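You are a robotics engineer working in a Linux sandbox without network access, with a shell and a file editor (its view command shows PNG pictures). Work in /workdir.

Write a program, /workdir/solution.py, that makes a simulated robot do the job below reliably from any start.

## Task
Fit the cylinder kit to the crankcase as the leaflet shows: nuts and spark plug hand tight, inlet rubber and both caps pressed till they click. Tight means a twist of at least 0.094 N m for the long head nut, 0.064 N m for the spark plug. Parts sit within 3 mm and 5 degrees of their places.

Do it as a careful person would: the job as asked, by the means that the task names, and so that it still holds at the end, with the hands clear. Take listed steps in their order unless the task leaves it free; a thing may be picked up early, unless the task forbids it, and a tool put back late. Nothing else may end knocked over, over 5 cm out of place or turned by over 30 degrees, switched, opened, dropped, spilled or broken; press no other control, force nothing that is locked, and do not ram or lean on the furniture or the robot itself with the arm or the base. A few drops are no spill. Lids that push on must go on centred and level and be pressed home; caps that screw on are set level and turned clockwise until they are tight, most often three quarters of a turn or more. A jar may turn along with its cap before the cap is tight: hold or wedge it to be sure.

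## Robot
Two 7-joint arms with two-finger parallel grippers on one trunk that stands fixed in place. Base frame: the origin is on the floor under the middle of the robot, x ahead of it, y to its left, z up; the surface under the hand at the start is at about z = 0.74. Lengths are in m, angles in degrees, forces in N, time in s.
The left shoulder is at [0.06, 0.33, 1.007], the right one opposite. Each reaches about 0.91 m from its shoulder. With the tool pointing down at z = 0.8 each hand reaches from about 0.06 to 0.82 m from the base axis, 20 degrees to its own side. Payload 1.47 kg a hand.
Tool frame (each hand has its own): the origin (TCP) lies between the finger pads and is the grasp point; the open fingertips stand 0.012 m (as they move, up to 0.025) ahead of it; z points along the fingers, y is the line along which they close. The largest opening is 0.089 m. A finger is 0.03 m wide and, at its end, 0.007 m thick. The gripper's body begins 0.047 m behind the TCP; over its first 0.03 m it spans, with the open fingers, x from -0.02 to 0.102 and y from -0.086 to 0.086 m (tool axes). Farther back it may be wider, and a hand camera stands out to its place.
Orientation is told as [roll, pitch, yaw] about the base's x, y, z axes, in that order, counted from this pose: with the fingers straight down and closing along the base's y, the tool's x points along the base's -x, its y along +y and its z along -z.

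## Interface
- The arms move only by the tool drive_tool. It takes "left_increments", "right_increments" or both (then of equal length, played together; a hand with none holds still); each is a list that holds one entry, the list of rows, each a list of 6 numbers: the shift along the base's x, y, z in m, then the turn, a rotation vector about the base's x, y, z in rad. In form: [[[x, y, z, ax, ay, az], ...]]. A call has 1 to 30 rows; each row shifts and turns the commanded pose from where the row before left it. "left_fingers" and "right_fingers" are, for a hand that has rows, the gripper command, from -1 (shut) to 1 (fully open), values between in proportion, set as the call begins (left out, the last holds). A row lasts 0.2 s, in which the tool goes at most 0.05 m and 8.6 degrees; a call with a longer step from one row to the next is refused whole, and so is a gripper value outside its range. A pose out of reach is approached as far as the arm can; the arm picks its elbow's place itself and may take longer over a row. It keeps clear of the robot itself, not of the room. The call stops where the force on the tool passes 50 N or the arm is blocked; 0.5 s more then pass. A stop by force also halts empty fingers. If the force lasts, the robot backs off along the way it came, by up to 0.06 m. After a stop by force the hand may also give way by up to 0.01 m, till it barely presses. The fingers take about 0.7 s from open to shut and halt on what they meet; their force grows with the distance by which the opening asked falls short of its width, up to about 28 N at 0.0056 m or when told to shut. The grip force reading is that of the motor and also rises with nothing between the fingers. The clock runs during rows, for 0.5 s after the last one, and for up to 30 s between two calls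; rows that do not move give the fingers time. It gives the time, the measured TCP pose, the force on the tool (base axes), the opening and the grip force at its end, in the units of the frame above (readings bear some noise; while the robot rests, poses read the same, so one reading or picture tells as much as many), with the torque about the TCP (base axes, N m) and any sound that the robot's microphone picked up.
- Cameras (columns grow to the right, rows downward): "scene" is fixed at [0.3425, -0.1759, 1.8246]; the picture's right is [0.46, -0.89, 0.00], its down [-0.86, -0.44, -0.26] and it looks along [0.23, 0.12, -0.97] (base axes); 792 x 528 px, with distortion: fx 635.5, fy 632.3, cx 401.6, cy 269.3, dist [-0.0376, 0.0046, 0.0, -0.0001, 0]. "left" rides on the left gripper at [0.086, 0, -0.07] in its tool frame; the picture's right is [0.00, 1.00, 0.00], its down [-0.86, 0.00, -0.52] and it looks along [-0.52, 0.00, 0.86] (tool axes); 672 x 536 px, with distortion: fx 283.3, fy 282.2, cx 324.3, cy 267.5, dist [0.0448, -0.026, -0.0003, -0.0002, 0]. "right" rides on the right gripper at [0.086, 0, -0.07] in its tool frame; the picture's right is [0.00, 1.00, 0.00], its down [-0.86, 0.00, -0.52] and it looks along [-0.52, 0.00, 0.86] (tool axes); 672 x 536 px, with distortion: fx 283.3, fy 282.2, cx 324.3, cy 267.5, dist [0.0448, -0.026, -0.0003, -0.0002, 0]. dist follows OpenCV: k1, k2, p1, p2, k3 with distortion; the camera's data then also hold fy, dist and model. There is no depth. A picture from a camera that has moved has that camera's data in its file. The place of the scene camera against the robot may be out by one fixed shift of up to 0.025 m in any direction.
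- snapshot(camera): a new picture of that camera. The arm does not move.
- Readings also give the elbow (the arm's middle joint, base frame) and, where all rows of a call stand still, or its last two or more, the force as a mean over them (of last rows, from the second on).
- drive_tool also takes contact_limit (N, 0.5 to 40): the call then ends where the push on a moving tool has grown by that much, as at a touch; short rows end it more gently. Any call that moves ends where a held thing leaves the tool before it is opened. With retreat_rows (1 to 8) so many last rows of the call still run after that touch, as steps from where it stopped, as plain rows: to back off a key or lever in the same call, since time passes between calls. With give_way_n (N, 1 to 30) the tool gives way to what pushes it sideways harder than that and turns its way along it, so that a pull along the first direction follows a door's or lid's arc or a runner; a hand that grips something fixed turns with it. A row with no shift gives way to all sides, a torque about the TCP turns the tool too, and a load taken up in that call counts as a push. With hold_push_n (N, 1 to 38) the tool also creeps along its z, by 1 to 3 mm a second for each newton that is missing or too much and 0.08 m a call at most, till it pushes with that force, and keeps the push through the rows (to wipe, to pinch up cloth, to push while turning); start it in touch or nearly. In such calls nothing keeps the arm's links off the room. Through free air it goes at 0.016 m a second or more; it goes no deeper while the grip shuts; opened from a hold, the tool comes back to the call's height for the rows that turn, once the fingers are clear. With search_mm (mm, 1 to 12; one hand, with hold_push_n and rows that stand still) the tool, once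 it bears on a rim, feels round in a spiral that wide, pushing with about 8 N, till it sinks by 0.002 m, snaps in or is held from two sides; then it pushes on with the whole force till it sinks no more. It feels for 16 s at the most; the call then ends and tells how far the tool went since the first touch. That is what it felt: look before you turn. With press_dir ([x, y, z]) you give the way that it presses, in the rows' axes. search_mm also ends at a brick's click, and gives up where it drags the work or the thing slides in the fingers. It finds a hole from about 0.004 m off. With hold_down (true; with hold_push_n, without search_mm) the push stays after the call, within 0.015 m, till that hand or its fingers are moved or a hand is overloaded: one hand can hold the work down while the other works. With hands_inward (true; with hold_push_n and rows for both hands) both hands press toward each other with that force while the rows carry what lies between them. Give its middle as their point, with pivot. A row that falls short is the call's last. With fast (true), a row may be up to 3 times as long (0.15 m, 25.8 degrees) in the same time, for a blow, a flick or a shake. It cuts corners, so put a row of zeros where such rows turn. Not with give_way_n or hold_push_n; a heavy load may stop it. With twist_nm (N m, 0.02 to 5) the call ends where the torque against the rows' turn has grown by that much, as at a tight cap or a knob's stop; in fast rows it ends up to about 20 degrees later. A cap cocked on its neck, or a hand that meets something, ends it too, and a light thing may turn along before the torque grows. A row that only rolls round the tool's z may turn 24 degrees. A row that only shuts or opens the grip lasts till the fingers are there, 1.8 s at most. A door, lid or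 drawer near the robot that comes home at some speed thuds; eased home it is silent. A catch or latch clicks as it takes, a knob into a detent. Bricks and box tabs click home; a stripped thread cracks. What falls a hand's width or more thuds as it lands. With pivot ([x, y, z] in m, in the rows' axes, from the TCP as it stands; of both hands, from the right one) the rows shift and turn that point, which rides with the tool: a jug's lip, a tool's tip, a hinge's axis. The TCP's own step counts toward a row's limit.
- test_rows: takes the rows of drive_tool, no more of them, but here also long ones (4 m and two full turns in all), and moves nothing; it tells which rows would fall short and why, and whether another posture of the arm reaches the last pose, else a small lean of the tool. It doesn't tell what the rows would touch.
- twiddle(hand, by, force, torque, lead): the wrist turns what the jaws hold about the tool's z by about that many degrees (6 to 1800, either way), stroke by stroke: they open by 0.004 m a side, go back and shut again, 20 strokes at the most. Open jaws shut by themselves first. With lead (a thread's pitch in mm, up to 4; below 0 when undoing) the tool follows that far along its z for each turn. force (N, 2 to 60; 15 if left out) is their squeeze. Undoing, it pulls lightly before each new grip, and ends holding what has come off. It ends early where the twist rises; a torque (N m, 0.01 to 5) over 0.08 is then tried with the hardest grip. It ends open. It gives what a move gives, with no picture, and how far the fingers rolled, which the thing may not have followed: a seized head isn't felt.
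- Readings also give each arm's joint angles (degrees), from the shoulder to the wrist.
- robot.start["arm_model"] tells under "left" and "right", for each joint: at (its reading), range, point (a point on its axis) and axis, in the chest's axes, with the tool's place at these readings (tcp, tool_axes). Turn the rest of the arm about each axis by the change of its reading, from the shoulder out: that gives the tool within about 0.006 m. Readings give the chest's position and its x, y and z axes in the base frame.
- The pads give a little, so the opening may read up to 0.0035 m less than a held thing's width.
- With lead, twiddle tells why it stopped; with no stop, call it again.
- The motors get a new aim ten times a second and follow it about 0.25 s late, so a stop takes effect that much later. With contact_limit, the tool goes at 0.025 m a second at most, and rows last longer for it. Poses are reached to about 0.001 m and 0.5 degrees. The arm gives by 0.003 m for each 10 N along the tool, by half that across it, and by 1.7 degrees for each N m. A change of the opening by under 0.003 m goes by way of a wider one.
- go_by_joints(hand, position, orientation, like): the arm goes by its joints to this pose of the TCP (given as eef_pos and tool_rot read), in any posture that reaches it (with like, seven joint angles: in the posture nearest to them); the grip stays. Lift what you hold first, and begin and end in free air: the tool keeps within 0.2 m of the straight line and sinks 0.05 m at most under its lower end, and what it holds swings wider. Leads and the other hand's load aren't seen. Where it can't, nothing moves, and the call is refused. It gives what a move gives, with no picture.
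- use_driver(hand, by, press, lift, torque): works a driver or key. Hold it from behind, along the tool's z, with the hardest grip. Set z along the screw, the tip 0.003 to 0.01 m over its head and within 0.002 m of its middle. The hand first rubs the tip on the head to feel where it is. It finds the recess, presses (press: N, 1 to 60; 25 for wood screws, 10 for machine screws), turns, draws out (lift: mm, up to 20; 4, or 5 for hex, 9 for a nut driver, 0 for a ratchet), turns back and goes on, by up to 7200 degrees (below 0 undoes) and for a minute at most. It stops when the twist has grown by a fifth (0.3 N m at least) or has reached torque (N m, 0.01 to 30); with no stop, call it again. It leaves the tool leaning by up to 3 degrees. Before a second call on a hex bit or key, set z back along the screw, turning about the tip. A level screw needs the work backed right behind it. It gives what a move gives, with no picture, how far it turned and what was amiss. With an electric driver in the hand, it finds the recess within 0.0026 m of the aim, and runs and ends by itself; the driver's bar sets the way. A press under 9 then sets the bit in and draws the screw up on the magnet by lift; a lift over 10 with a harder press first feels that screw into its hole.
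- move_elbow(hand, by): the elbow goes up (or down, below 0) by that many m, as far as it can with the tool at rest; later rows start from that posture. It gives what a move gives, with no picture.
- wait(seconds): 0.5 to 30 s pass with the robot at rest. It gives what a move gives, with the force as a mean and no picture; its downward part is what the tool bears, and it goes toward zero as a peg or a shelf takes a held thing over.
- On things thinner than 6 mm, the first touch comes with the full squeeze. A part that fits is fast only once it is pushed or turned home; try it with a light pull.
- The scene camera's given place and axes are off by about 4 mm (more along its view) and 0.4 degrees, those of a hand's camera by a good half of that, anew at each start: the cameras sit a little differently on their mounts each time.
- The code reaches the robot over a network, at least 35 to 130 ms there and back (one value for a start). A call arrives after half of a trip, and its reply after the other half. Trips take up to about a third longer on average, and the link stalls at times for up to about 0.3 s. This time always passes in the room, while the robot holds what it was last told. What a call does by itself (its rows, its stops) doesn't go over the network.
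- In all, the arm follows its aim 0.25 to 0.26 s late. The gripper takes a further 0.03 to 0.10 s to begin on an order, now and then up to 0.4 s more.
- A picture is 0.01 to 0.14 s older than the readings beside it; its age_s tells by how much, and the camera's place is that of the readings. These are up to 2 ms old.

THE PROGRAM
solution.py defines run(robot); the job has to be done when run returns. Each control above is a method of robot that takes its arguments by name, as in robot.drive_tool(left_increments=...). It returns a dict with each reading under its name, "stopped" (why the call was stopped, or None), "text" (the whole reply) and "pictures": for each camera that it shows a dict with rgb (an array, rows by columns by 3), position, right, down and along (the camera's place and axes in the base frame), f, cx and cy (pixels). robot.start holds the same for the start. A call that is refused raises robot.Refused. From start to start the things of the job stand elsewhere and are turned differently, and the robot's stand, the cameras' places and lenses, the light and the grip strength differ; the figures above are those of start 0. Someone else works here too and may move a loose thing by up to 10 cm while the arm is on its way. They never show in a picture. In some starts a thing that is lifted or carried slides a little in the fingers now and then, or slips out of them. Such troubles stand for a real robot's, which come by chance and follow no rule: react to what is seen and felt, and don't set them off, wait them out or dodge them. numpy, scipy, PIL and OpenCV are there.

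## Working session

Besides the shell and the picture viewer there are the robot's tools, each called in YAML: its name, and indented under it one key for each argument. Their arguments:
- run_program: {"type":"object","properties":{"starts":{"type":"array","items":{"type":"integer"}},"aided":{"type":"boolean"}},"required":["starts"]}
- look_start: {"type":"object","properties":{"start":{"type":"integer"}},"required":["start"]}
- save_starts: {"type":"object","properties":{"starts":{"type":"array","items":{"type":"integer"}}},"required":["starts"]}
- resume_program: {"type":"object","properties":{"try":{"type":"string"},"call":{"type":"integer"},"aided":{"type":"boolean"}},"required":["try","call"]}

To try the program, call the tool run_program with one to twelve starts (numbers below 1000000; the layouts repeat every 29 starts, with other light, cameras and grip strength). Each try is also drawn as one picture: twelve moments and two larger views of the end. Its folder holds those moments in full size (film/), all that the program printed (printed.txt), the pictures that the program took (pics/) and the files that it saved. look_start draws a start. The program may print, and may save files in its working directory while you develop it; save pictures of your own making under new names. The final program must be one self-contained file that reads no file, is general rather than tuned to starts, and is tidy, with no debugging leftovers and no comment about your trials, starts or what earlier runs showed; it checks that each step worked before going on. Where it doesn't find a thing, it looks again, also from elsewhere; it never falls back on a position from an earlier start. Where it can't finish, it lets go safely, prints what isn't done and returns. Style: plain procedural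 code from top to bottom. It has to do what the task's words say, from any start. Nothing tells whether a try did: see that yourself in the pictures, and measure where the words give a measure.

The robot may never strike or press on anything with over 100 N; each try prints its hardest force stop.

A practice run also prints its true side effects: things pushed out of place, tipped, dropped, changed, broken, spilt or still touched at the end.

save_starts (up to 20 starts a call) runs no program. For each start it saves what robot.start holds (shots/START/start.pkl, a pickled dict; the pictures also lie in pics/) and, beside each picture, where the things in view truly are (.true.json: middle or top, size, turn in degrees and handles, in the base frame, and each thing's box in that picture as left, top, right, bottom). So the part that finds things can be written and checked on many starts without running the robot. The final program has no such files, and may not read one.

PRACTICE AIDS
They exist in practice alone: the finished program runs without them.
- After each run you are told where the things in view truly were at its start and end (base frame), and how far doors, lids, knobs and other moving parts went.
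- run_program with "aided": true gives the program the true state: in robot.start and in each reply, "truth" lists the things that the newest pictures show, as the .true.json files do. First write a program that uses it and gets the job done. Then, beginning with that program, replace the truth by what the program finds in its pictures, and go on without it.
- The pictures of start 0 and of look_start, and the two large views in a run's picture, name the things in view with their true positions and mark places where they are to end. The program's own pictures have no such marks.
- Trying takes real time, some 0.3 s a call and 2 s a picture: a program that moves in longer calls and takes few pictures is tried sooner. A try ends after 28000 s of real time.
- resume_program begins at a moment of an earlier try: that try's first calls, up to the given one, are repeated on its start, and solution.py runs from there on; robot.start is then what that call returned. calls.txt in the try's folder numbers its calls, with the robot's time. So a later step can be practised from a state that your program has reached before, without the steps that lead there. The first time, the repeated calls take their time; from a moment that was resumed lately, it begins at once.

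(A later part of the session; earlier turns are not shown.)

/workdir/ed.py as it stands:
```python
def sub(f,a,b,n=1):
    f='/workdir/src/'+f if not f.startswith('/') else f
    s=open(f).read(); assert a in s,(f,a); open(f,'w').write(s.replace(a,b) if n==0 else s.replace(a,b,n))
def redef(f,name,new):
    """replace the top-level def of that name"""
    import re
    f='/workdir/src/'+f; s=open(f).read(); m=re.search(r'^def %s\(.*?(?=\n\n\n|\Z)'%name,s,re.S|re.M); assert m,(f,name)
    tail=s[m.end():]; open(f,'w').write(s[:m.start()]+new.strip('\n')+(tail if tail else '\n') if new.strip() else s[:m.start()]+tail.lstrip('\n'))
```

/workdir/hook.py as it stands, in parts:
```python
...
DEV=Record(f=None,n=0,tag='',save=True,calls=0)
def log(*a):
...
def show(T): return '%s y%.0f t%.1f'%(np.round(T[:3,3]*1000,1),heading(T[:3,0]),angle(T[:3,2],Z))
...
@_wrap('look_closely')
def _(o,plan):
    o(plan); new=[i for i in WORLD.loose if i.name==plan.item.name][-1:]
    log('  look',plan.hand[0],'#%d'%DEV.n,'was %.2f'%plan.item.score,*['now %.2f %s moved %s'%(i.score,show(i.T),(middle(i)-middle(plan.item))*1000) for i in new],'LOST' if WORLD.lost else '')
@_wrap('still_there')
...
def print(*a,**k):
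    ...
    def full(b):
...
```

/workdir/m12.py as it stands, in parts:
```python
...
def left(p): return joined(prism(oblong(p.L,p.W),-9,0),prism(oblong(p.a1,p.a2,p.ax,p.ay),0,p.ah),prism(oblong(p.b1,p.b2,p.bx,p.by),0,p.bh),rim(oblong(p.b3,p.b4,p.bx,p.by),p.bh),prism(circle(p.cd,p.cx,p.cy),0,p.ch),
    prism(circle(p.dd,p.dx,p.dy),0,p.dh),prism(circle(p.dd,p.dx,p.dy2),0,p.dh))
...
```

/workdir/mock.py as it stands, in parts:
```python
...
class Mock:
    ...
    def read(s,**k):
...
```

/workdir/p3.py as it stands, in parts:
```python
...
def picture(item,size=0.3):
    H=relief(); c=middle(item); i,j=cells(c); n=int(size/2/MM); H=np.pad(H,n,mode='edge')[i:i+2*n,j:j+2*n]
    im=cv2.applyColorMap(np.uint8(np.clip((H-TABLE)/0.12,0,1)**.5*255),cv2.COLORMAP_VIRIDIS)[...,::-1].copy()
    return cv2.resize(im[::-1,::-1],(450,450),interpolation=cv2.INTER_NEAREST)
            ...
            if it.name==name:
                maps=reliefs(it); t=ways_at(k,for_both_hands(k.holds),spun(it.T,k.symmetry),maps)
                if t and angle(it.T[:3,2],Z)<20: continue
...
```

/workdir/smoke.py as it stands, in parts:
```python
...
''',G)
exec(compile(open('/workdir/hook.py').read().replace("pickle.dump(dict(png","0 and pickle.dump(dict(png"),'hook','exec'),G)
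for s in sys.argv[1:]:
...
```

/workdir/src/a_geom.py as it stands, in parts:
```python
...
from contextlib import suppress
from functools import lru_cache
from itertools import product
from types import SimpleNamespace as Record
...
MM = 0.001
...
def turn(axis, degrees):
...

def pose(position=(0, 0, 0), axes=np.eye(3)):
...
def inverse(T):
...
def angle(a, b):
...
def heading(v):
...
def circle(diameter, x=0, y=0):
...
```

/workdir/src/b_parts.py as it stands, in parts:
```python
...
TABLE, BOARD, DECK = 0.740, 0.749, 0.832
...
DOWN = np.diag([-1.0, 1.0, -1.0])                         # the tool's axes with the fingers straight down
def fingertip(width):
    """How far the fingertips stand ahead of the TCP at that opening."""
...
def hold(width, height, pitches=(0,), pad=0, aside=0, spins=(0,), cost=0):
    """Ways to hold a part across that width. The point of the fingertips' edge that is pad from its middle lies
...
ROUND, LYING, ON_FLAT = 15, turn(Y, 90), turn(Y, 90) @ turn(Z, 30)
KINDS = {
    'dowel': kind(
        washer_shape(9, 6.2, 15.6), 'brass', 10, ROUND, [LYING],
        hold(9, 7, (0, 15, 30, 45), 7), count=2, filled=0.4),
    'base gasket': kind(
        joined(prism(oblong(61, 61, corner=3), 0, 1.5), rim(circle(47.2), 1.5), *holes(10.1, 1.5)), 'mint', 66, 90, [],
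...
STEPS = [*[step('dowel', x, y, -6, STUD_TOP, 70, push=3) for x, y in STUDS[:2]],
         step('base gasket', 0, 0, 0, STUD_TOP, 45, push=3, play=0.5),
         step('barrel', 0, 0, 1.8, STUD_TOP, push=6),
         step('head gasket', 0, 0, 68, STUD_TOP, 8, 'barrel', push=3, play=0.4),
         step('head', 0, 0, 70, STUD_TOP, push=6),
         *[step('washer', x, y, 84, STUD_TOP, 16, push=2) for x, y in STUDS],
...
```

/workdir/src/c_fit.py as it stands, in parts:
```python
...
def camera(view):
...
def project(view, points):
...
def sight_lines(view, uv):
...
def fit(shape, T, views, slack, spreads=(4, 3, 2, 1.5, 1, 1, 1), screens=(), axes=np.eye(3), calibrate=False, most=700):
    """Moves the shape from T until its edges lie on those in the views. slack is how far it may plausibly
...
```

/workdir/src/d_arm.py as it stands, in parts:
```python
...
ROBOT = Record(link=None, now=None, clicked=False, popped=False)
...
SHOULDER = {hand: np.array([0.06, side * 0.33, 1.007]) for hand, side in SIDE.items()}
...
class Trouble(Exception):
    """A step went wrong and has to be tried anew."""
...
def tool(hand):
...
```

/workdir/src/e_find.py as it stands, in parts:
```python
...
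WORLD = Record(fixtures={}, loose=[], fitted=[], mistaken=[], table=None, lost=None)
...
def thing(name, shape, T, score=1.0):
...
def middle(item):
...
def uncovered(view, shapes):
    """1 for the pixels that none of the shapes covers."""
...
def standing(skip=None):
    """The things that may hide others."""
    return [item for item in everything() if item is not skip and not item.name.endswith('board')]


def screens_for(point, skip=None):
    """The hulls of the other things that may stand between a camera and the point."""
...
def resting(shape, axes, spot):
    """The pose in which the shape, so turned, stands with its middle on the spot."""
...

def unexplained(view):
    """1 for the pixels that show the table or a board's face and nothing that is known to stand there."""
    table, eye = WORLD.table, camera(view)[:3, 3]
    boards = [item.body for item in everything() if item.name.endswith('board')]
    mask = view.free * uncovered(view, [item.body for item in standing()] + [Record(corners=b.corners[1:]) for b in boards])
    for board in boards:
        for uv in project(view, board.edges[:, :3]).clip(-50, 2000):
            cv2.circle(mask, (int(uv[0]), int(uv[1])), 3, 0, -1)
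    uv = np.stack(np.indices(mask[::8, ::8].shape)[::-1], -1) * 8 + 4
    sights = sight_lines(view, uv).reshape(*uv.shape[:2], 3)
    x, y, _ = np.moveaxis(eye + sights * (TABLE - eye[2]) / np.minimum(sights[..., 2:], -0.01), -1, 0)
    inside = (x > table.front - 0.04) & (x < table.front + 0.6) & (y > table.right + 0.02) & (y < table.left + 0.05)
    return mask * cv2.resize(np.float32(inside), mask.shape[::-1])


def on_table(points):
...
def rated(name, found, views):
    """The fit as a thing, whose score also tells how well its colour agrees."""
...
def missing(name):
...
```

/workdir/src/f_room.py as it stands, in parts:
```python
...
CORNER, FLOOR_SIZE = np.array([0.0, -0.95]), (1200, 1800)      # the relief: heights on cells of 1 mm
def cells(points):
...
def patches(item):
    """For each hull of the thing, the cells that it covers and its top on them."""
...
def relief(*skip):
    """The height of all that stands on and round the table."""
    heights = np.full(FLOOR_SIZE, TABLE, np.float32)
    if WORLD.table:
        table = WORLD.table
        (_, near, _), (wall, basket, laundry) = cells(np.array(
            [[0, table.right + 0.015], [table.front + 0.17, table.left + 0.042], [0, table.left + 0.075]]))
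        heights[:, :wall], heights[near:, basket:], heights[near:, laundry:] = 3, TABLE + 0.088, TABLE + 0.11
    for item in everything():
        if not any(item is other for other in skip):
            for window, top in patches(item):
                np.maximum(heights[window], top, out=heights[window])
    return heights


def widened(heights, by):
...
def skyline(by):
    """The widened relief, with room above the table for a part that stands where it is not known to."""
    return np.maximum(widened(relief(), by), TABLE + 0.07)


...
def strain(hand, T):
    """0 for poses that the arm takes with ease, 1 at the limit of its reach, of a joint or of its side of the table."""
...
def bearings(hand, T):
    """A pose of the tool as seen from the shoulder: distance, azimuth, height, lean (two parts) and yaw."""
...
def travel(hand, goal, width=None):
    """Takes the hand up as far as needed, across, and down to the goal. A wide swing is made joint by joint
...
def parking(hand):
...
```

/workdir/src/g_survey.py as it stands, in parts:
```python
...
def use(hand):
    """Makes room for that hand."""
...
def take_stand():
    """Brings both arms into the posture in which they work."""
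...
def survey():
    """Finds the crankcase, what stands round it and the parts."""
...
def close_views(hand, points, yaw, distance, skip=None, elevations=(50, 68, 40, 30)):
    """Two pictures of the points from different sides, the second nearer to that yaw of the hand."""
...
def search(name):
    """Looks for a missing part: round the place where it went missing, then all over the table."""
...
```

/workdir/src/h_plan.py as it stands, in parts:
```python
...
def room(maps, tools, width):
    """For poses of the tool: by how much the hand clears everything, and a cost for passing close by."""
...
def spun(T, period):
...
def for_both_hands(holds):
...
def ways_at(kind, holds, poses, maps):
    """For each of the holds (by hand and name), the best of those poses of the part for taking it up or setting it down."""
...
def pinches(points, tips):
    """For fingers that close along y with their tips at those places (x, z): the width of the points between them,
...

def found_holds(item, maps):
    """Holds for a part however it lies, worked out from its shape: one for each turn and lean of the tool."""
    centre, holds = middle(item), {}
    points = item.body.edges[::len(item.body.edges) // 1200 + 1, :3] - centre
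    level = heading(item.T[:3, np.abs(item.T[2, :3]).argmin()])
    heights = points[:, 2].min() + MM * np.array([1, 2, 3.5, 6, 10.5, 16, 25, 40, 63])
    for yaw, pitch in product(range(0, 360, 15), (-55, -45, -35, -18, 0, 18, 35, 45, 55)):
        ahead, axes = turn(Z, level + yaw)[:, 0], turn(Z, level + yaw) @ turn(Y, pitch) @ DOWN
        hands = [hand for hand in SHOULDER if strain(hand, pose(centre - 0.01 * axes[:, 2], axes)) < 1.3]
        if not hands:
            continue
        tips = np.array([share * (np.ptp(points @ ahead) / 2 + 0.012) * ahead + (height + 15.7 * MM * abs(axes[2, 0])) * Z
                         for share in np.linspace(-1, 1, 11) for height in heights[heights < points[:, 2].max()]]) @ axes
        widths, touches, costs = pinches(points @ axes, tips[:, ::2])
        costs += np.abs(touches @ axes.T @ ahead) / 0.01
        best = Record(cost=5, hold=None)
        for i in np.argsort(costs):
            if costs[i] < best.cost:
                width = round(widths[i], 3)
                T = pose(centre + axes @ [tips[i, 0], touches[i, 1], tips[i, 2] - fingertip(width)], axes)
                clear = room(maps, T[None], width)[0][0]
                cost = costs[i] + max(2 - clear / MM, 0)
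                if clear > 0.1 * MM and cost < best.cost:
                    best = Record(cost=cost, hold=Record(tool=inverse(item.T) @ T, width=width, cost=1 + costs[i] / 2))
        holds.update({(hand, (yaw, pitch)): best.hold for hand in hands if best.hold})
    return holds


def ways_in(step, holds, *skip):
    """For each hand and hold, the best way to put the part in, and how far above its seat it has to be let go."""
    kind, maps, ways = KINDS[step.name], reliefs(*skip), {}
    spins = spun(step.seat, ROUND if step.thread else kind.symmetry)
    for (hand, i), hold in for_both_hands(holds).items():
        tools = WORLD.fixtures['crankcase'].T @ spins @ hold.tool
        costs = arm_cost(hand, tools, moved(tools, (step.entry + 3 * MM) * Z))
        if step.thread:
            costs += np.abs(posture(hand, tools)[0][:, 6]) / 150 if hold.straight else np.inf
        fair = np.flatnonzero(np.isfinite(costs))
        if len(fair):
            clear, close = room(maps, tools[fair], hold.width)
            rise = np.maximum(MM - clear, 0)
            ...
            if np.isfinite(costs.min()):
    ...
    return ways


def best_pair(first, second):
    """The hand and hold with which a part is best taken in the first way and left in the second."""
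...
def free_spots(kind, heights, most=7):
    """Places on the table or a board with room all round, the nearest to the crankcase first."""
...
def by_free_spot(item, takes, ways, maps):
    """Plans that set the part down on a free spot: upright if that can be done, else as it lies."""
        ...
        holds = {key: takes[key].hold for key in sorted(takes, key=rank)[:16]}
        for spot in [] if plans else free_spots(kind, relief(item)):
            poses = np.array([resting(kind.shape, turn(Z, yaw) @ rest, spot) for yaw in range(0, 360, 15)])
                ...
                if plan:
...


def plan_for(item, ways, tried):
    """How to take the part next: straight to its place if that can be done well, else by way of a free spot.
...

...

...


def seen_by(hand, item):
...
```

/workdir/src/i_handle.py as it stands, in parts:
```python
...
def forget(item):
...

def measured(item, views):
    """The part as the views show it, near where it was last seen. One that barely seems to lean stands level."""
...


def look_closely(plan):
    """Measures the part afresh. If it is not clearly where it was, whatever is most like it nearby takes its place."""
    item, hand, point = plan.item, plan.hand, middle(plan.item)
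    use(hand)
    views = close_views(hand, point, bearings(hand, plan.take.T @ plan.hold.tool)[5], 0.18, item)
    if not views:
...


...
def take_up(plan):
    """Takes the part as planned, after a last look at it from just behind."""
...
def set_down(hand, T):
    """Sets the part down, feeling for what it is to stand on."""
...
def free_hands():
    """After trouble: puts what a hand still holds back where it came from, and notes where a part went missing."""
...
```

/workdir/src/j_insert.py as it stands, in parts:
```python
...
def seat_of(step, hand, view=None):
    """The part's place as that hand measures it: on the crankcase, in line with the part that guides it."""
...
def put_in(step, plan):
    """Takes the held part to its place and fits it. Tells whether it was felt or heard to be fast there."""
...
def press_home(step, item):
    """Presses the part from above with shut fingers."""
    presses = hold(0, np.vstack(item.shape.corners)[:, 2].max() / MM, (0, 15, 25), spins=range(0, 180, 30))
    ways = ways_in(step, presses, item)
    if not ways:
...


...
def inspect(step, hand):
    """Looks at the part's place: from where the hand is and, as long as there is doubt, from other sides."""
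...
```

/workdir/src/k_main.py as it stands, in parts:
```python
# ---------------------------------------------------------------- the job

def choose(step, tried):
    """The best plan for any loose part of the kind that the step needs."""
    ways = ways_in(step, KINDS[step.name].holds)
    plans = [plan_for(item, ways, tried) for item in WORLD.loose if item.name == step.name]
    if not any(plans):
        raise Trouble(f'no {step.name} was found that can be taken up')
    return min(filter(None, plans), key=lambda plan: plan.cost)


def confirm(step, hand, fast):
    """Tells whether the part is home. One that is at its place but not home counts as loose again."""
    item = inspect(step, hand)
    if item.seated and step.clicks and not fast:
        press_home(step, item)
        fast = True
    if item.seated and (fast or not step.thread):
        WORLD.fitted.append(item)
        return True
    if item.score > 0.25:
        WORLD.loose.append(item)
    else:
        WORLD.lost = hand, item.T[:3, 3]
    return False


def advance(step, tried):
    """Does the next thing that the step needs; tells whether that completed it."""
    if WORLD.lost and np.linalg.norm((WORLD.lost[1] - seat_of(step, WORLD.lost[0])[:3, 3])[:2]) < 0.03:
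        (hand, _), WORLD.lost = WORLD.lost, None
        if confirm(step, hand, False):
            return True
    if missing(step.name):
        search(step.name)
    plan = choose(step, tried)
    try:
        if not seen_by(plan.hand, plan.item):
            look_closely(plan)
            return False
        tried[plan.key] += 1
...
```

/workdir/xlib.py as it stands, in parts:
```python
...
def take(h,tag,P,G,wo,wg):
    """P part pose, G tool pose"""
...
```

View /workdir/v/a.png

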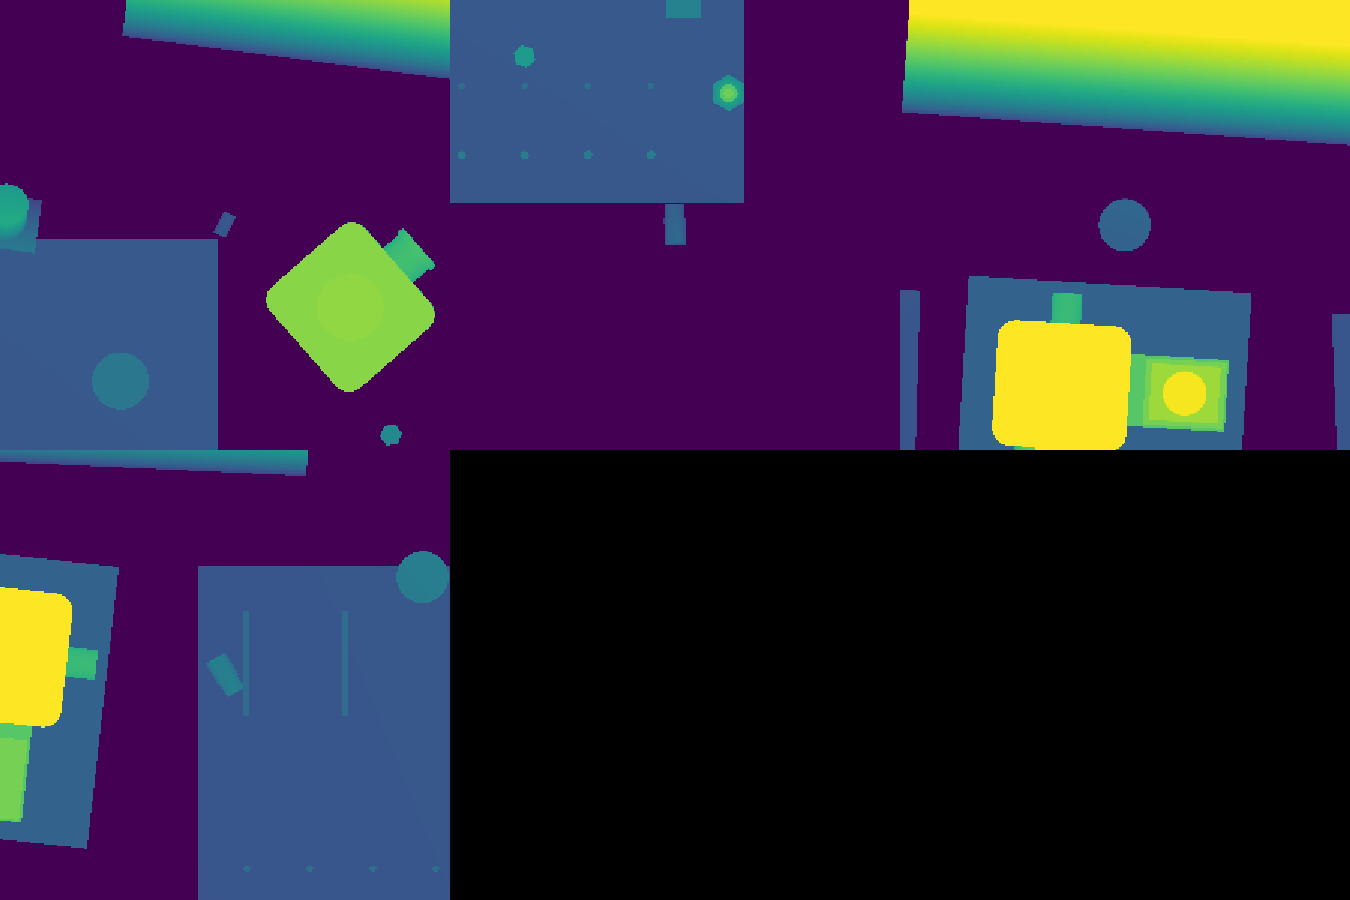

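```bash
cd /workdir; export OMP_NUM_THREADS=1 OPENBLAS_NUM_THREADS=1; cp -r src src_bak2; cat > /tmp/e1.py <<'EOF'
import sys; sys.path.insert(0,'/workdir')
from ed import *
# relief takes the things
redef('f_room.py','relief','''
def relief(things):
    """The height of those things and of what stands round the table."""
    heights = np.full(FLOOR_SIZE, TABLE, np.float32)
    if WORLD.table:
        table = WORLD.table
        (_, near, _), (wall, basket, laundry) = cells(np.array(
            [[0, table.right + 0.015], [table.front + 0.17, table.left + 0.042], [0, table.left + 0.075]]))
        heights[:, :wall], heights[near:, basket:], heights[near:, laundry:] = 3, TABLE + 0.088, TABLE + 0.11
    for item in things:
        for window, top in patches(item):
            np.maximum(heights[window], top, out=heights[window])
    return heights
''')
sub('f_room.py','widened(relief(), by)','widened(relief(everything()), by)')
redef('e_find.py','everything','''
def everything(*skip):
    return [item for item in (*WORLD.fixtures.values(), *WORLD.loose, *WORLD.fitted) if all(item is not s for s in skip)]
''')
sub('e_find.py',"for item in everything() if item is not skip and not item.name.endswith('board')","for item in everything(skip) if not item.name.endswith('board')")
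redef('e_find.py','unexplained','''
def unexplained(view):
    """1 for the pixels that show the table, a board or the crankcase's plate and nothing that is known to stand there."""
    table, eye = WORLD.table, camera(view)[:3, 3]
    flat = ('left board', 'right board', 'crankcase')
    mask = view.free * uncovered(view, [Record(corners=item.body.corners[item.name in flat:]) for item in everything()])
    for board in (item for item in everything() if item.name.endswith('board')):
        for uv in project(view, board.body.edges[:, :3]).clip(-50, 2000):
            cv2.circle(mask, (int(uv[0]), int(uv[1])), 3, 0, -1)
    uv = np.stack(np.indices(mask[::8, ::8].shape)[::-1], -1) * 8 + 4
    sights = sight_lines(view, uv).reshape(*uv.shape[:2], 3)
    x, y, _ = np.moveaxis(eye + sights * (TABLE - eye[2]) / np.minimum(sights[..., 2:], -0.01), -1, 0)
    inside = (x > table.front - 0.04) & (x < table.front + 0.6) & (y > table.right + 0.02) & (y < table.left + 0.05)
    return mask * cv2.resize(np.float32(inside), mask.shape[::-1])
''')
redef('h_plan.py','reliefs','''
def reliefs(things):
    heights = relief(things)
    return [widened(heights, by) for by in (1, 5, 12)]
''')
sub('h_plan.py','reliefs(*skip), {}','reliefs(everything(*skip)), {}')
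sub('h_plan.py','(-55, -45, -35, -18, 0, 18, 35, 45, 55)','(-55, -45, -35, -18, -8, 0, 8, 18, 35, 45, 55)')
sub('h_plan.py','free_spots(kind, relief(item))','free_spots(kind, relief(everything()))')
sub('h_plan.py','def ways_in(step','''def ways_out(item, maps, doubt=False):
    """The ways to take the part up: by its usual holds and, if these are poor or in doubt, by holds found for how it lies."""
    kind = KINDS[item.name]
    ways = ways_at(kind, for_both_hands(kind.holds), spun(item.T, kind.symmetry), maps)
    if doubt or min([way.cost for way in ways.values()], default=9) > 3 or angle(item.T[:3, 2], Z) > 20:
        ways.update(ways_at(kind, found_holds(item, maps), item.T[None], maps))
    return ways


def ways_in(step''')
redef('h_plan.py','plan_for','''
def plan_for(item, tried):
    """How to take the part next: straight to its place if it is due and that can be done well, else to a free spot.
    What has been tried before costs more, and so does a hand that has yet to look at the part."""
    step, maps = step_for(item), reliefs(everything(item))
    takes, ways = ways_out(item, maps, tried['left'] + tried['right'] > 2), ways_in(step, KINDS[item.name].holds)
    for key, way in takes.items():
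        way.cost += 0.7 * tried[key] + 0.3 * tried[key[0]] + 0.5 * (not seen_by(key[0], item))
    plans = list(filter(None, [best_pair(takes, ways)])) if step is STEPS[len(WORLD.fitted)] else []
    if not plans or plans[0].cost > 5:
        plans += by_free_spot(item, takes, ways, maps)
    for plan in plans:
        plan.item = item
    return min(plans, key=lambda plan: plan.cost, default=None)


def best_plan(items, tried):
    return min(filter(None, (plan_for(item, tried) for item in items)), key=lambda plan: plan.cost, default=None)


def step_for(item):
    return next(step for step in STEPS[len(WORLD.fitted):] if step.name == item.name)


def neighbours(item):
    return [other for other in WORLD.loose if 0 < np.linalg.norm(middle(other) - middle(item)) < 0.16]


def in_the_way(item):
    """The loose parts without which this one could be taken up."""
    near = neighbours(item)
    if not ways_out(item, reliefs(everything(item, *near))):
        return []
    return [other for other in near if ways_out(item, reliefs(everything(item, other)))] or near


def shut_in(item):
    """Whether the engine, built up as far as it will be by then, leaves no way to take the part up."""
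    crankcase, last = WORLD.fixtures['crankcase'].T, step_for(item)
    built = [thing(step.name, KINDS[step.name].shape, crankcase @ step.seat) for step in takewhile(lambda s: s is not last, STEPS)]
    return (np.linalg.norm(middle(item) - crankcase[:3, 3]) < 0.25
            and not ways_out(item, reliefs([*WORLD.fixtures.values(), *built])))
''')
sub('a_geom.py','from itertools import product','from itertools import product, takewhile')
redef('i_handle.py','measured','''
def settled(item):
    """The pose nearest to the part's own in which it rests on level ground, and by how much it leans out of that."""
    kind = KINDS[item.name]
    ups = np.array([turn(Z, a) @ rest[2] for rest in kind.rests for a in range(0, 360, kind.symmetry)]) @ item.T[:3, :3].T
    up, centre = ups[ups[:, 2].argmax()], pose(middle(item))
    T = centre @ pose(axes=turn(np.cross(up, Z), angle(up, Z))) @ inverse(centre) @ item.T
    return T, angle(T[:3, 2], item.T[:3, 2]) if kind.symmetry <= 60 else angle(up, Z)


def measured(item, views):
    """The part as the views show it, near where it was last seen. One that barely seems to lean rests level."""
    kind, screens = KINDS[item.name], screens_for(middle(item), item)
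    spin = 0.01 if kind.symmetry == ROUND else 8
    found = fit(kind.shape, item.T, views, (3, 3, 3, 6, 6, spin), screens=screens, axes=item.T[:3, :3])
    level, lean = settled(thing(item.name, kind.shape, found.T))
    if lean < (7 if kind.size < 0.03 else 2.5):
        yaw = spin if angle(level[:3, 2], Z) < 1 else 8
        found = fit(kind.shape, level, views, (3, 3, 3, 0.01, 0.01, yaw), (2, 1.5, 1, 1), screens)
    return rated(item.name, found, views)
''')
sub('i_handle.py','''def look_closely(plan):''','''def look_closely(item, hand, yaw):''')
sub('i_handle.py','''    item, hand, point = plan.item, plan.hand, middle(plan.item)
    use(hand)
    views = close_views(hand, point, bearings(hand, plan.take.T @ plan.hold.tool)[5], 0.18, item)''','''    point = middle(item)
    use(hand)
    views = close_views(hand, point, yaw, 0.18, item)''')
open('/workdir/src/k_main.py','w').write('''# ---------------------------------------------------------------- the job

def confirm(step, hand, fast):
    """Tells whether the part is home. One that is at its place but not home counts as loose again."""
    item = inspect(step, hand)
    if item.seated and step.clicks and not fast:
        press_home(step, item)
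        fast = True
    if item.seated and (fast or not step.thread):
        WORLD.fitted.append(item)
        return True
    if item.score > 0.25:
        WORLD.loose.append(item)
    else:
        WORLD.lost = hand, item.T[:3, 3]
    return False


def carry_out(plan, tried):
    """Looks at the part if the hand has yet to, else moves it. Tells whether it is then fitted."""
    step = step_for(plan.item)
    try:
        if not seen_by(plan.hand, plan.item):
            look_closely(plan.item, plan.hand, bearings(plan.hand, plan.take.T @ plan.hold.tool)[5])
            return False
        tried[plan.key] += 1
        take_up(plan)
        if plan.direct:
            return confirm(step, plan.hand, put_in(step, plan))
        set_down(plan.hand, plan.leave.T)
        return False
    except Trouble:
        tried[plan.hand] += 1
        raise


def free_up(items, tried):
    """For parts that offer no hold: takes a closer look at one, or moves what is in its way."""
    for item in items:
        if not item.views:
            return look_closely(item, min(SHOULDER, key=lambda hand: bearings(hand, item.T)[0]), 180)
    plan = best_plan([other for item in items for other in in_the_way(item)], tried)
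    if not plan:
        raise Trouble('there is no hold for it')
    carry_out(plan, tried)


def advance(step, tried):
    """Does the next thing that the step needs; tells whether that completed it."""
    if WORLD.lost and np.linalg.norm((WORLD.lost[1] - seat_of(step, WORLD.lost[0])[:3, 3])[:2]) < 0.03:
        (hand, _), WORLD.lost = WORLD.lost, None
        if confirm(step, hand, False):
            return True
    if missing(step.name):
        search(step.name)
    items = [item for item in WORLD.loose if item.name == step.name]
    plan = best_plan(items, tried)
    return carry_out(plan, tried) if plan else free_up(items, tried)


def clear_engine(tried):
    """Sets aside a part that the engine would shut in; tells whether there is none left."""
    plan = best_plan(filter(shut_in, WORLD.loose), tried)
    return not plan or carry_out(plan, tried)


def persist(what, attempt, most=20):
    """Repeats the attempt until it tells that it is done, and tidies up after each trouble."""
    tried = Counter()
    for _ in range(most):
        try:
            if attempt(tried):
                return True
        except Trouble as trouble:
            print(f'{what}: {trouble}; trying again')
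            free_hands()
    return False


def fit_part(step):
    if not persist(step.name, partial(advance, step)):
        raise Trouble(f'the {step.name} could not be fitted')


def run(robot):
    ROBOT.link, ROBOT.now = robot, robot.start
    try:
        take_stand()
        survey()
        persist('making room', clear_engine, 8)
        for step in STEPS:
            fit_part(step)
        for step, item in zip(STEPS, WORLD.fitted):
            if step.clicks and ROBOT.popped and step.name != 'inlet rubber':
                press_home(step, item)
    except Trouble as trouble:
        print(f'Stopped: {trouble}. Not fitted:', ', '.join(step.name for step in STEPS[len(WORLD.fitted):]))
    for hand in SHOULDER:
        with suppress(Trouble):
            travel(hand, parking(hand))
''')
sub('a_geom.py','import lru_cache','import lru_cache, partial')
sub('/workdir/hook.py','''def _(o,plan):
    o(plan); new=[i for i in WORLD.loose if i.name==plan.item.name][-1:]
    log('  look',plan.hand[0],'#%d'%DEV.n,'was %.2f'%plan.item.score,*['now %.2f %s moved %s'%(i.score,show(i.T),(middle(i)-middle(plan.item))*1000)''','''def _(o,item,hand,yaw):
    o(item,hand,yaw); new=[i for i in WORLD.loose if i.name==item.name][-1:]
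    log('  look',item.name[-6:],hand[0],'#%d'%DEV.n,'was %.2f'%item.score,*['now %.2f %s moved %s'%(i.score,show(i.T),(middle(i)-middle(item))*1000)''')
EOF
python3 /tmp/e1.py
cat > p1.py <<'EOF'
# planner dry run on w/N.pkl
from dev import *
def load(s):
    Wd,M=pickle.load(open(f'w/{s}.pkl','rb')); WORLD.fixtures,WORLD.table,WORLD.fitted=Wd.fixtures,Wd.table,[]
    WORLD.loose=[thing(i.name,KINDS[i.name].shape,i.T) for i in Wd.loose]
    for n,i in enumerate(WORLD.loose):
        T,lean=settled(i)
        if lean<(7 if KINDS[i.name].size<.03 else 2.5): WORLD.loose[n]=thing(i.name,i.shape,T)
def tilt(T,h): return angle((T@h.tool)[:3,2],-Z)
def do(p):
    forget(p.item); h=p.hold
    o='%s%.1f'%(p.hand[0].upper(),p.cost)+('*' if type(p.key[1]) is tuple else '')+('/%.0f,%.0f'%(tilt(p.take.T,h),tilt(p.leave.T,h)) if max(tilt(p.take.T,h),tilt(p.leave.T,h))>9 else '')
    if p.direct: return o+('^%.0f'%(p.leave.rise*1e3) if p.leave.rise>0 else '')
    WORLD.loose.append(thing(p.item.name,p.item.shape,p.leave.T)); return o+'>'
if __name__=='__main__':
  for s in map(int,sys.argv[1:]):
    load(s); t=time.time(); out=[]
    for hop in range(4):
        p=best_plan(filter(shut_in,WORLD.loose),Counter())
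        if not p: break
        out.append('EARLY[%s]%s'%(p.item.name,do(p)))
    for st in STEPS:
        k=KINDS[st.name]; o=st.name.split()[-1][:3]+':'
        for hop in range(5):
            items=[i for i in WORLD.loose if i.name==st.name]; p=best_plan(items,Counter())
            if not p:
                p=best_plan([b for i in items for b in in_the_way(i)],Counter())
                if p: o+='[%s]'%p.item.name
            if not p:
                o+='FAIL' if items else '-'; forget(items[0] if items else None); break
            o+=do(p)
            if p.direct: break
        else: forget(next(i for i in WORLD.loose if i.name==st.name))
        WORLD.fitted.append(thing(st.name,k.shape,WORLD.fixtures['crankcase'].T@st.seat)); out+=[o] if '>' in o or not p or p.cost>4 else []
    print(s,'%.0fs'%(time.time()-t),' '.join(out),flush=True)
EOF
sed -i 's/relief()/relief(everything())/; s/reliefs(it)/reliefs(everything(it))/' p3.py
(python3 p1.py 45 52 & python3 p1.py 47 89; wait)
```

```text
47 40s nut:R43.7*>L42.7*>R42.5*>R42.5*>R42.5*>
45 48s dow:[barrel]L3.1>L43.6*>L43.0*>L43.0*>L43.0*> nut:L12.8*/55,38>R0.5
89 37s dow:L6.8*>L2.2^24 cap:R31.1*>R3.5/35,55
52 32s EARLY[inlet cap]L5.4*> gas:[reed block]L3.1>L2.3^32 nut:R3.3/15,15>L0.5 nut:L3.9/15,15>L0.5 plu:R2.5>L0.5
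```

```bash
cd /workdir; export OMP_NUM_THREADS=1 OPENBLAS_NUM_THREADS=1; cat > /tmp/t1.py <<'EOF'
import sys; sys.path.insert(0,'/workdir')
from dev import *
maps=reliefs([])
for name,rest in (('nut',ON_FLAT),('dowel',LYING),('spark plug',ON_FLAT),('plug cap',LYING)):
  k=KINDS[name]
  for spot in ([.5,-.1,TABLE],):
    o=[]
    for yaw in range(0,360,30):
        it=thing(name,k.shape,resting(k.shape,turn(Z,yaw)@rest,np.array(spot)))
        t=time.time(); tk=ways_out(it,maps); dt=time.time()-t
        up={key:w for key,w in tk.items() if angle(w.hold.tool[:3,2],-Z)<60}
        poses=np.array([resting(k.shape,turn(Z,y),np.array(spot)) for y in range(0,360,15)])
        p=best_pair(up,ways_at(k,{key:w.hold for key,w in up.items()},poses,maps))
        o.append('%d:%d/%s'%(yaw,len(up),'%s%s %.1f'%(p.hand[0],p.key[1],p.cost) if p else '-'))
    print(name,'%.1fs'%dt,' | '.join(o))
EOF
python3 /tmp/t1.py
```

```text
nut 1.7s 0:6/- | 30:14/l(15, 55) 9.2 | 60:23/l(345, 55) 9.2 | 90:29/l(345, 55) 10.0 | 120:23/r(15, 55) 9.7 | 150:23/r(345, 55) 9.7 | 180:21/l(15, 55) 10.0 | 210:17/l(345, 55) 9.7 | 240:18/r(15, 55) 10.4 | 270:15/r(15, 55) 10.4 | 300:15/r(15, 55) 9.7 | 330:14/r(345, 55) 9.7
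dowel 1.5s 0:2/- | 30:7/- | 60:13/- | 90:17/- | 120:12/- | 150:12/- | 180:12/- | 210:8/- | 240:9/- | 270:9/- | 300:9/- | 330:7/-
spark plug 3.8s 0:15/r15 3.3 | 30:17/l14 3.0 | 60:34/l14 2.9 | 90:43/l14 2.9 | 120:36/r14 3.0 | 150:29/r14 2.9 | 180:35/l14 2.9 | 210:24/l14 3.1 | 240:25/r14 3.3 | 270:26/r14 2.9 | 300:22/r14 3.0 | 330:17/r15 3.3
plug cap 2.8s 0:3/r6 3.4 | 30:10/l6 3.0 | 60:16/l6 3.0 | 90:14/l6 3.0 | 120:17/r6 3.4 | 150:17/r6 3.4 | 180:11/l6 3.0 | 210:10/l6 3.2 | 240:13/l6 3.8 | 270:7/r6 3.4 | 300:11/r6 3.4 | 330:10/r6 3.4
```

```bash
cd /workdir; export OMP_NUM_THREADS=1 OPENBLAS_NUM_THREADS=1
cat > /tmp/e2.py <<'EOF'
import sys; sys.path.insert(0,'/workdir')
from ed import *
redef('h_plan.py','found_holds','''
def found_holds(item, maps):
    """Holds for a part however it lies, worked out from its shape: one for each turn and lean of the tool.
    Those that leave its foot free, so that it can be stood on that, come first."""
    centre, axis, holds = middle(item), item.T[:3, 2], {}
    points = item.body.edges[::len(item.body.edges) // 1200 + 1, :3] - centre
    level = heading(item.T[:3, np.abs(item.T[2, :3]).argmin()])
    heights = points[:, 2].min() + MM * np.array([1, 2, 3.5, 6, 10.5, 16, 25, 40, 63])
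    for yaw, pitch in product(range(0, 360, 15), (-55, -45, -35, -18, -8, 0, 8, 18, 35, 45, 55)):
        ahead, axes = turn(Z, level + yaw)[:, 0], turn(Z, level + yaw) @ turn(Y, pitch) @ DOWN
        hands = [hand for hand in SHOULDER if strain(hand, pose(centre - 0.01 * axes[:, 2], axes)) < 1.3]
        if not hands:
            continue
        tips = np.array([share * (np.ptp(points @ ahead) / 2 + 0.012) * ahead + (height + 15.7 * MM * abs(axes[2, 0])) * Z
                         for share in np.linspace(-1, 1, 21) for height in heights[heights < points[:, 2].max()]])
        past_foot = tips @ axis - 15.7 * MM * abs(axes[:, 0] @ axis) < (points @ axis).min() + MM
        tips = tips @ axes
        widths, touches, costs = pinches(points @ axes, tips[:, ::2])
        costs += np.abs(touches @ axes.T @ ahead) / 0.01
        ranks = costs + 2.5 * past_foot * (angle(axes[:, 2], -axis) < 60)
        best = Record(rank=7, hold=None)
        for i in np.argsort(ranks)[:60]:
            if ranks[i] < best.rank and costs[i] < 5:
                width = round(widths[i], 3)
                T = pose(centre + axes @ [tips[i, 0], touches[i, 1], tips[i, 2] - fingertip(width)], axes)
                clear = room(maps, T[None], width)[0][0]
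                rank = ranks[i] + max(2 - clear / MM, 0)
                if clear > 0.1 * MM and rank < best.rank:
                    best = Record(rank=rank, hold=Record(tool=inverse(item.T) @ T, width=width, cost=1 + costs[i] / 2, straight=False))
        holds.update({(hand, (yaw, pitch)): best.hold for hand in hands if best.hold})
    return holds
''')
sub('h_plan.py','''    """For each hand and hold, the best way to put the part in, and how far above its seat it has to be let go."""''','''    """For each of the holds, the best way to put the part in, and how far above its seat it has to be let go."""''')
sub('h_plan.py','for (hand, i), hold in for_both_hands(holds).items():','for (hand, i), hold in holds.items():')
sub('j_insert.py','ways_in(step, presses, item)','ways_in(step, for_both_hands(presses), item)')
redef('h_plan.py','by_free_spot','''
def lean_of(hold):
    """How far the tool leans if the part so held stands upright."""
    return angle(hold.tool[:3, 2], -Z)


def by_free_spot(item, takes, ways, maps):
    """Plans that set the part down on a free spot: upright if that can be done, else as it lies, its top toward the robot."""
    kind, plans = KINDS[item.name], []
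    again = {key: way.hold for key, way in ways.items()}
    for rest, extra, rank in ((np.eye(3), 2, lambda way: way.cost + lean_of(way.hold) / 40 + 9 * (lean_of(way.hold) > 60)),
                              (item.T[:3, :3], 25, lambda way: way.cost)):
        holds = {key: takes[key].hold for key in sorted(takes, key=lambda key: rank(takes[key]))[:20]}
        for spot in [] if plans else free_spots(kind, relief(everything())):
            poses = np.array([resting(kind.shape, turn(Z, yaw) @ rest, spot) for yaw in range(0, 360, 15)])
            poses = poses[poses[:, 0, 2] <= 0.1 - 0.4 * np.hypot(*rest[:2, 2])]
            for some in np.array_split(poses, 4 if kind.symmetry > 90 else 1):
                plan = best_pair(takes, ways_at(kind, holds, some, maps))
                if plan:
                    onward = best_pair(ways_at(kind, again, spun(plan.leave.T, kind.symmetry), maps), ways)
                    plan.direct, plan.cost = False, plan.cost + extra + (onward.cost if onward else 15)
                    plans.append(plan)
    return plans
''')
redef('h_plan.py','plan_for','''
def plan_for(item, tried):
    """How to take the part next: straight to its place if it is due and that can be done well, else to a free spot.
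    What has been tried before costs more, and so does a hand that has yet to look at the part."""
    step, maps, plans = step_for(item), reliefs(everything(item)), []
    takes, usual = ways_out(item, maps, tried['left'] + tried['right'] > 2), for_both_hands(KINDS[item.name].holds)
    for key, way in takes.items():
        way.cost += 0.7 * tried[key] + 0.3 * tried[key[0]] + 0.5 * (not seen_by(key[0], item))
    ways = ways_in(step, usual)
    if step is STEPS[len(WORLD.fitted)]:
        unusual = ways_in(step, {key: way.hold for key, way in takes.items()
                                 if key not in usual and lean_of(way.hold) < 60 and abs(way.hold.tool[2, 1]) < 0.02})
        for way in unusual.values():
            way.cost += 4
        plans += filter(None, [best_pair(takes, ways | unusual)])
    if not plans or plans[0].cost > 5:
        plans += by_free_spot(item, takes, ways, maps)
    for plan in plans:
        plan.item = item
    return min(plans, key=lambda plan: plan.cost, default=None)
''')
EOF
python3 /tmp/e2.py; python3 --version; python3 /tmp/t1.py | head -1 & python3 p1.py 45 47; wait
```

```text
Python 3.13.15
45 48s dow:L46.4*/18,18>L43.0*>L43.0*>L43.0*>L43.0*> nut:L9.2*/55,35>R0.5
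47 40s nut:R43.7*>L42.7*>R42.5*>R42.5*>R42.5*>
nut 2.4s 0:6/r(180, -45) 8.6 | 30:14/l(0, 45) 8.2 | 60:25/l(0, 55) 6.1 | 90:29/l(0, 55) 6.6 | 120:25/r(0, 55) 6.5 | 150:24/r(0, 55) 6.7 | 180:21/l(0, 55) 6.6 | 210:18/l(0, 55) 6.5 | 240:19/r(0, 45) 8.3 | 270:15/r(0, 55) 6.9 | 300:16/r(0, 55) 6.5 | 330:13/r(0, 55) 6.7
```

```bash
cd /workdir; export OMP_NUM_THREADS=1 OPENBLAS_NUM_THREADS=1; cat > /tmp/t2.py <<'EOF'
import sys; sys.path.insert(0,'/workdir')
from p1 import *
for s,name in ((47,'nut'),(45,'dowel')):
    load(s); it=[i for i in WORLD.loose if i.name==name and angle(i.T[:3,2],Z)>30][0]
    for st in STEPS:
        if st.name==name: break
        WORLD.loose=[i for i in WORLD.loose if i.name!=st.name]; WORLD.fitted.append(thing(st.name,KINDS[st.name].shape,WORLD.fixtures['crankcase'].T@st.seat))
    p=plan_for(it,Counter()); print(do(p)); it=WORLD.loose[-1]; print(show(it.T),it.T[:3,2],it.T[2,:3], 'crank',show(WORLD.fixtures['crankcase'].T))
    tk=ways_out(it,reliefs(everything(it)))
    up={k:w for k,w in tk.items() if lean_of(w.hold)<60}
    print(len(tk),[(k[0][0],k[1],round(float(w.cost),1),round(float(lean_of(w.hold))),round(float(w.hold.tool[2,1]),2)) for k,w in up.items()])
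    print(ways_in(step_for(it),{k:w.hold for k,w in up.items()}).keys(), [s.round(3) for s in free_spots(KINDS[name],relief(everything()))])
EOF
python3 /tmp/t2.py
```

```text
R43.7*>
pos [605.4   6.8 746.5] yaw -87.4 tilt 90.0 [-0.999  -0.0458  0.    ] [-0.866  0.5    0.   ] crank pos [461.2 -15.9 832. ] yaw -86.3 tilt 0.0
131 []
dict_keys([]) [array([ 0.592, -0.078,  0.74 ]), array([0.572, 0.058, 0.74 ]), array([0.652, 0.042, 0.74 ]), array([0.488, 0.146, 0.749]), array([0.408, 0.23 , 0.749]), array([ 0.36 , -0.102,  0.74 ]), array([ 0.356, -0.014,  0.74 ])]
L46.4*/18,18>
pos [540.2 -32.6 744.5] yaw 161.2 tilt 90.0 [-0.5376  0.8432  0.    ] [-1.  0.  0.] crank pos [401.2  49.4 832.3] yaw -85.0 tilt 0.0
98 []
dict_keys([]) [array([ 0.588, -0.062,  0.74 ]), array([0.512, 0.106, 0.74 ]), array([ 0.664, -0.034,  0.74 ]), array([0.492, 0.194, 0.749]), array([ 0.508, -0.086,  0.74 ]), array([ 0.508, -0.002,  0.74 ]), array([ 0.348, -0.11 ,  0.74 ])]
```

```bash
cd /workdir; export OMP_NUM_THREADS=1 OPENBLAS_NUM_THREADS=1; cat > /tmp/e3.py <<'EOF'
import sys; sys.path.insert(0,'/workdir')
from ed import *
sub('h_plan.py','''        hands = [hand for hand in SHOULDER if strain(hand, pose(centre - 0.01 * axes[:, 2], axes)) < 1.3]
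''','''        hands = [hand for hand in SHOULDER if anywhere or strain(hand, pose(centre - 0.01 * axes[:, 2], axes)) < 1.3]
''')
sub('h_plan.py','def found_holds(item, maps):','def found_holds(item, maps, anywhere=False):')
redef('h_plan.py','lean_of','''
def rights(hold):
    """Whether the part so held can be turned upright."""
    return angle(hold.tool[:3, 2], -Z) < 60 and abs(hold.tool[2, 1]) < 0.02


def stagings(item, axes, takes, onward, maps, sectors):
    """Plans that leave the part, so turned but facing any way, on a free spot. They bear the cost of taking it onward."""
    kind = KINDS[item.name]
    holds = {key: takes[key].hold for key in sorted(takes, key=lambda key: takes[key].cost + abs(takes[key].hold.tool[0, 2]))[:20]}
    for spot in free_spots(kind, relief(everything())) if holds else []:
        poses = np.array([resting(kind.shape, turn(Z, yaw) @ axes, spot) for yaw in range(0, 360, 15)])
        for plan in filter(None, (best_pair(takes, ways_at(kind, holds, some, maps)) for some in np.split(poses, sectors))):
            plan.direct, plan.cost = False, plan.cost + 2 + min(onward(plan.leave.T), default=15)
            yield plan
''')
redef('h_plan.py','by_free_spot','''
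def by_free_spot(item, takes, ways, maps):
    """Plans that set the part down on a free spot: upright if that can be done, else as it lies."""
    kind, usual = KINDS[item.name], {key: way.hold for key, way in ways.items()}
    put = lambda T: [way.cost + ways[key].cost for key, way in ways_at(kind, usual, spun(T, kind.symmetry), maps).items()]
    righting = {key: way for key, way in takes.items() if rights(way.hold)}
    plans = list(stagings(item, np.eye(3), righting, put, maps, 4 if kind.symmetry > 90 else 1))
    if plans or not takes:
        return plans
    clear = thing(item.name, kind.shape, resting(kind.shape, item.T[:3, :3], np.array([0.5, 0, TABLE])))
    holds = {key: hold for key, hold in found_holds(clear, reliefs([]), True).items() if rights(hold)}
    right = lambda T: [way.cost + 8 for way in ways_at(kind, holds, T[None], maps).values()]
    return list(stagings(item, item.T[:3, :3], takes, right, maps, 6))
''')
sub('h_plan.py','''        unusual = ways_in(step, {key: way.hold for key, way in takes.items()
                                 if key not in usual and lean_of(way.hold) < 60 and abs(way.hold.tool[2, 1]) < 0.02})''','''        unusual = ways_in(step, {key: way.hold for key, way in takes.items() if key not in usual and rights(way.hold)})''')
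sub('h_plan.py','default=15)','default=25)')
EOF
python3 /tmp/e3.py; python3 p1.py 45 93 97 & python3 p1.py 47 89 98; wait
```

```text
45 45s dow:L19.1*/18,18>R9.8*/35,55^22 nut:L9.2*/55,35>R0.5
47 45s nut:R15.9*>R9.7*/45,45>L0.5
93 36s bar:L8.1*/35,55
97 13s blo:L7.4*/8,59>L1.3/15,15^3
89 48s dow:L6.8*>L2.2^24 cap:R14.8*>L3.4/35,55
98 28s cap:R14.0*>R2.4/22,55
```

```bash
cd /workdir; grep -l "left the tool\|SLID" runs/*/log.txt; grep -h -B3 -A6 "left the tool" runs/02[45]*/log.txt | cut -c1-190 | head -60; grep -h SLID runs/02[45]*/log.txt | cut -c1-100
```

```text
runs/016_start20/log.txt
runs/024_start41/log.txt
runs/025_start66/log.txt
 242   load #30 slid [-0.  -0.  -0.  -0.5] w 60.7
 242   seat guide [0. 0.] crankcase here [-0.2  1.1] 0.66
 248    lower 8  [ 0.   0.1 87.3] F [0.2 0.1 0.2]
 250    ! drive_tool [] stopped in row 5 (left hand): the held thing left the tool; the commanded pose is now the measured one
 250 PRINT the part slipped from the fingers; trying again
--
 306 == 4 head gasket call 189
 313   look l #42 was 0.69 now 0.80 [413.9 319.3 756.9] y-0 t0.0 moved [-0.5 -0.2  0.1] 
 313   plan l hold 0 cost 0.1 tilt 0>0 rise 3
 326    ! drive_tool [] stopped in row 4 (left hand): the held thing left the tool; the commanded pose is now the measured one
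 326   take #43 still 0.68 w 48.8 shift [-0.1  0.  -0.3] off [ 0.6  4.6 -0. ]
 326 PRINT head gasket: the part slipped from the fingers; trying again
 336   search head gasket views 44 47 missing []
 344   look l #49 was 0.67 now 0.79 [415.4 318.8 756.8] y1 t0.0 moved [ 0.1 -0.1  0.6] 
 344   plan l hold 0 cost 0.9 tilt 0>0 rise 3
 356    ! drive_tool [] stopped in row 3 (left hand): the held thing left the tool; the commanded pose is now the measured one
 356   take #50 still 0.65 w 49.0 shift [-0.1 -0.1 -0.4] off [1.1 4.8 0.3]
 356 PRINT head gasket: the part slipped from the fingers; trying again
 366   search head gasket views 51 54 missing []
 376   look l #56 was 0.71 now 0.79 [416.8 318.2 756.3] y3 t0.0 moved [ 0.2  0.1 -0.3] 
 376   plan l hold 0 cost 1.7 tilt 0>0 rise 3
 390   take #57 still 0.72 w 63.3
--
 646   look l #93 was 0.38 now 0.33 [297.9  94.6 739.9] y11 t0.0 moved [ 0.2 -0.1 -0.3] 
 646   plan l hold 0 cost 0.0 tilt 0>0 rise 0
 663   take #94 still 0.46 w 13.4 shift [-0.2  0.  -0.3] off [ 0.3 -0.   0.2]
 667    ! go_by_joints ['heard: thud, thud'] stopped (left hand): the held thing left the tool; the commanded pose is now the measured one
 667    travel left [507. -18. 977.] miss [ 17.5  -7.2 -27.2  -0.2  -0.2  11.5] elbow off 3 [38. 14.  1. 92. -0. 74. -9.] [38. 15.  0. 92. -0. 73. -9.]
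 667 PRINT nut: the part slipped from the fingers; trying again
 667   sight #95 n1 0.19 [ 0.  -0.5  0.8] tilt 1.0 ok
 673   sight #97 n3 0.15 [-0.3  0.2 -2.4] tilt 2.2 NOT SEATED
 680   sight #99 n5 0.15 [-0.1 -0.5  0.5] tilt 2.3 NOT SEATED
 695   search nut views 100 103 missing []
 454   load #66 SLID [ 0.2 -0.   5.4  0.1] w 26.0
 536   load #78 SLID [-0.  -0.   1.7 -0.6] w 13.9
```

```bash
cd /workdir; python3 - <<'EOF'
import glob,re,collections
S=collections.defaultdict(list)
for f in sorted(glob.glob('runs/025*/log.txt')):
    for b in open(f).read().split(' == ')[1:]:
        n=re.match(r'\d+ (.*) call',b).group(1); s=re.findall(r'sight #\d+ n(\d) ([\d.-]+)',b)
        if s: S[n].append('>'.join(x[1][1:] for x in s))
for k,v in S.items(): print(k,*v)
EOF
```

```text
dowel .42 .05>.42 .43 .34>.37 .47 .00>.40 .00>.37
base gasket .68 .68 .61
barrel .63 .65 .60
head gasket .54 .56 .62
head .56 .62
washer .17>.58 .03>.63 .11>.75 .19>.55 .11>.60 .53 .21>.52 .43
nut .45 .38>.48 .45 .33>.37 .19>.15>.15>.39>.40 .34>.44 .35>.43
spark plug .43
plug cap .65
reed block .60
inlet rubber .51
```

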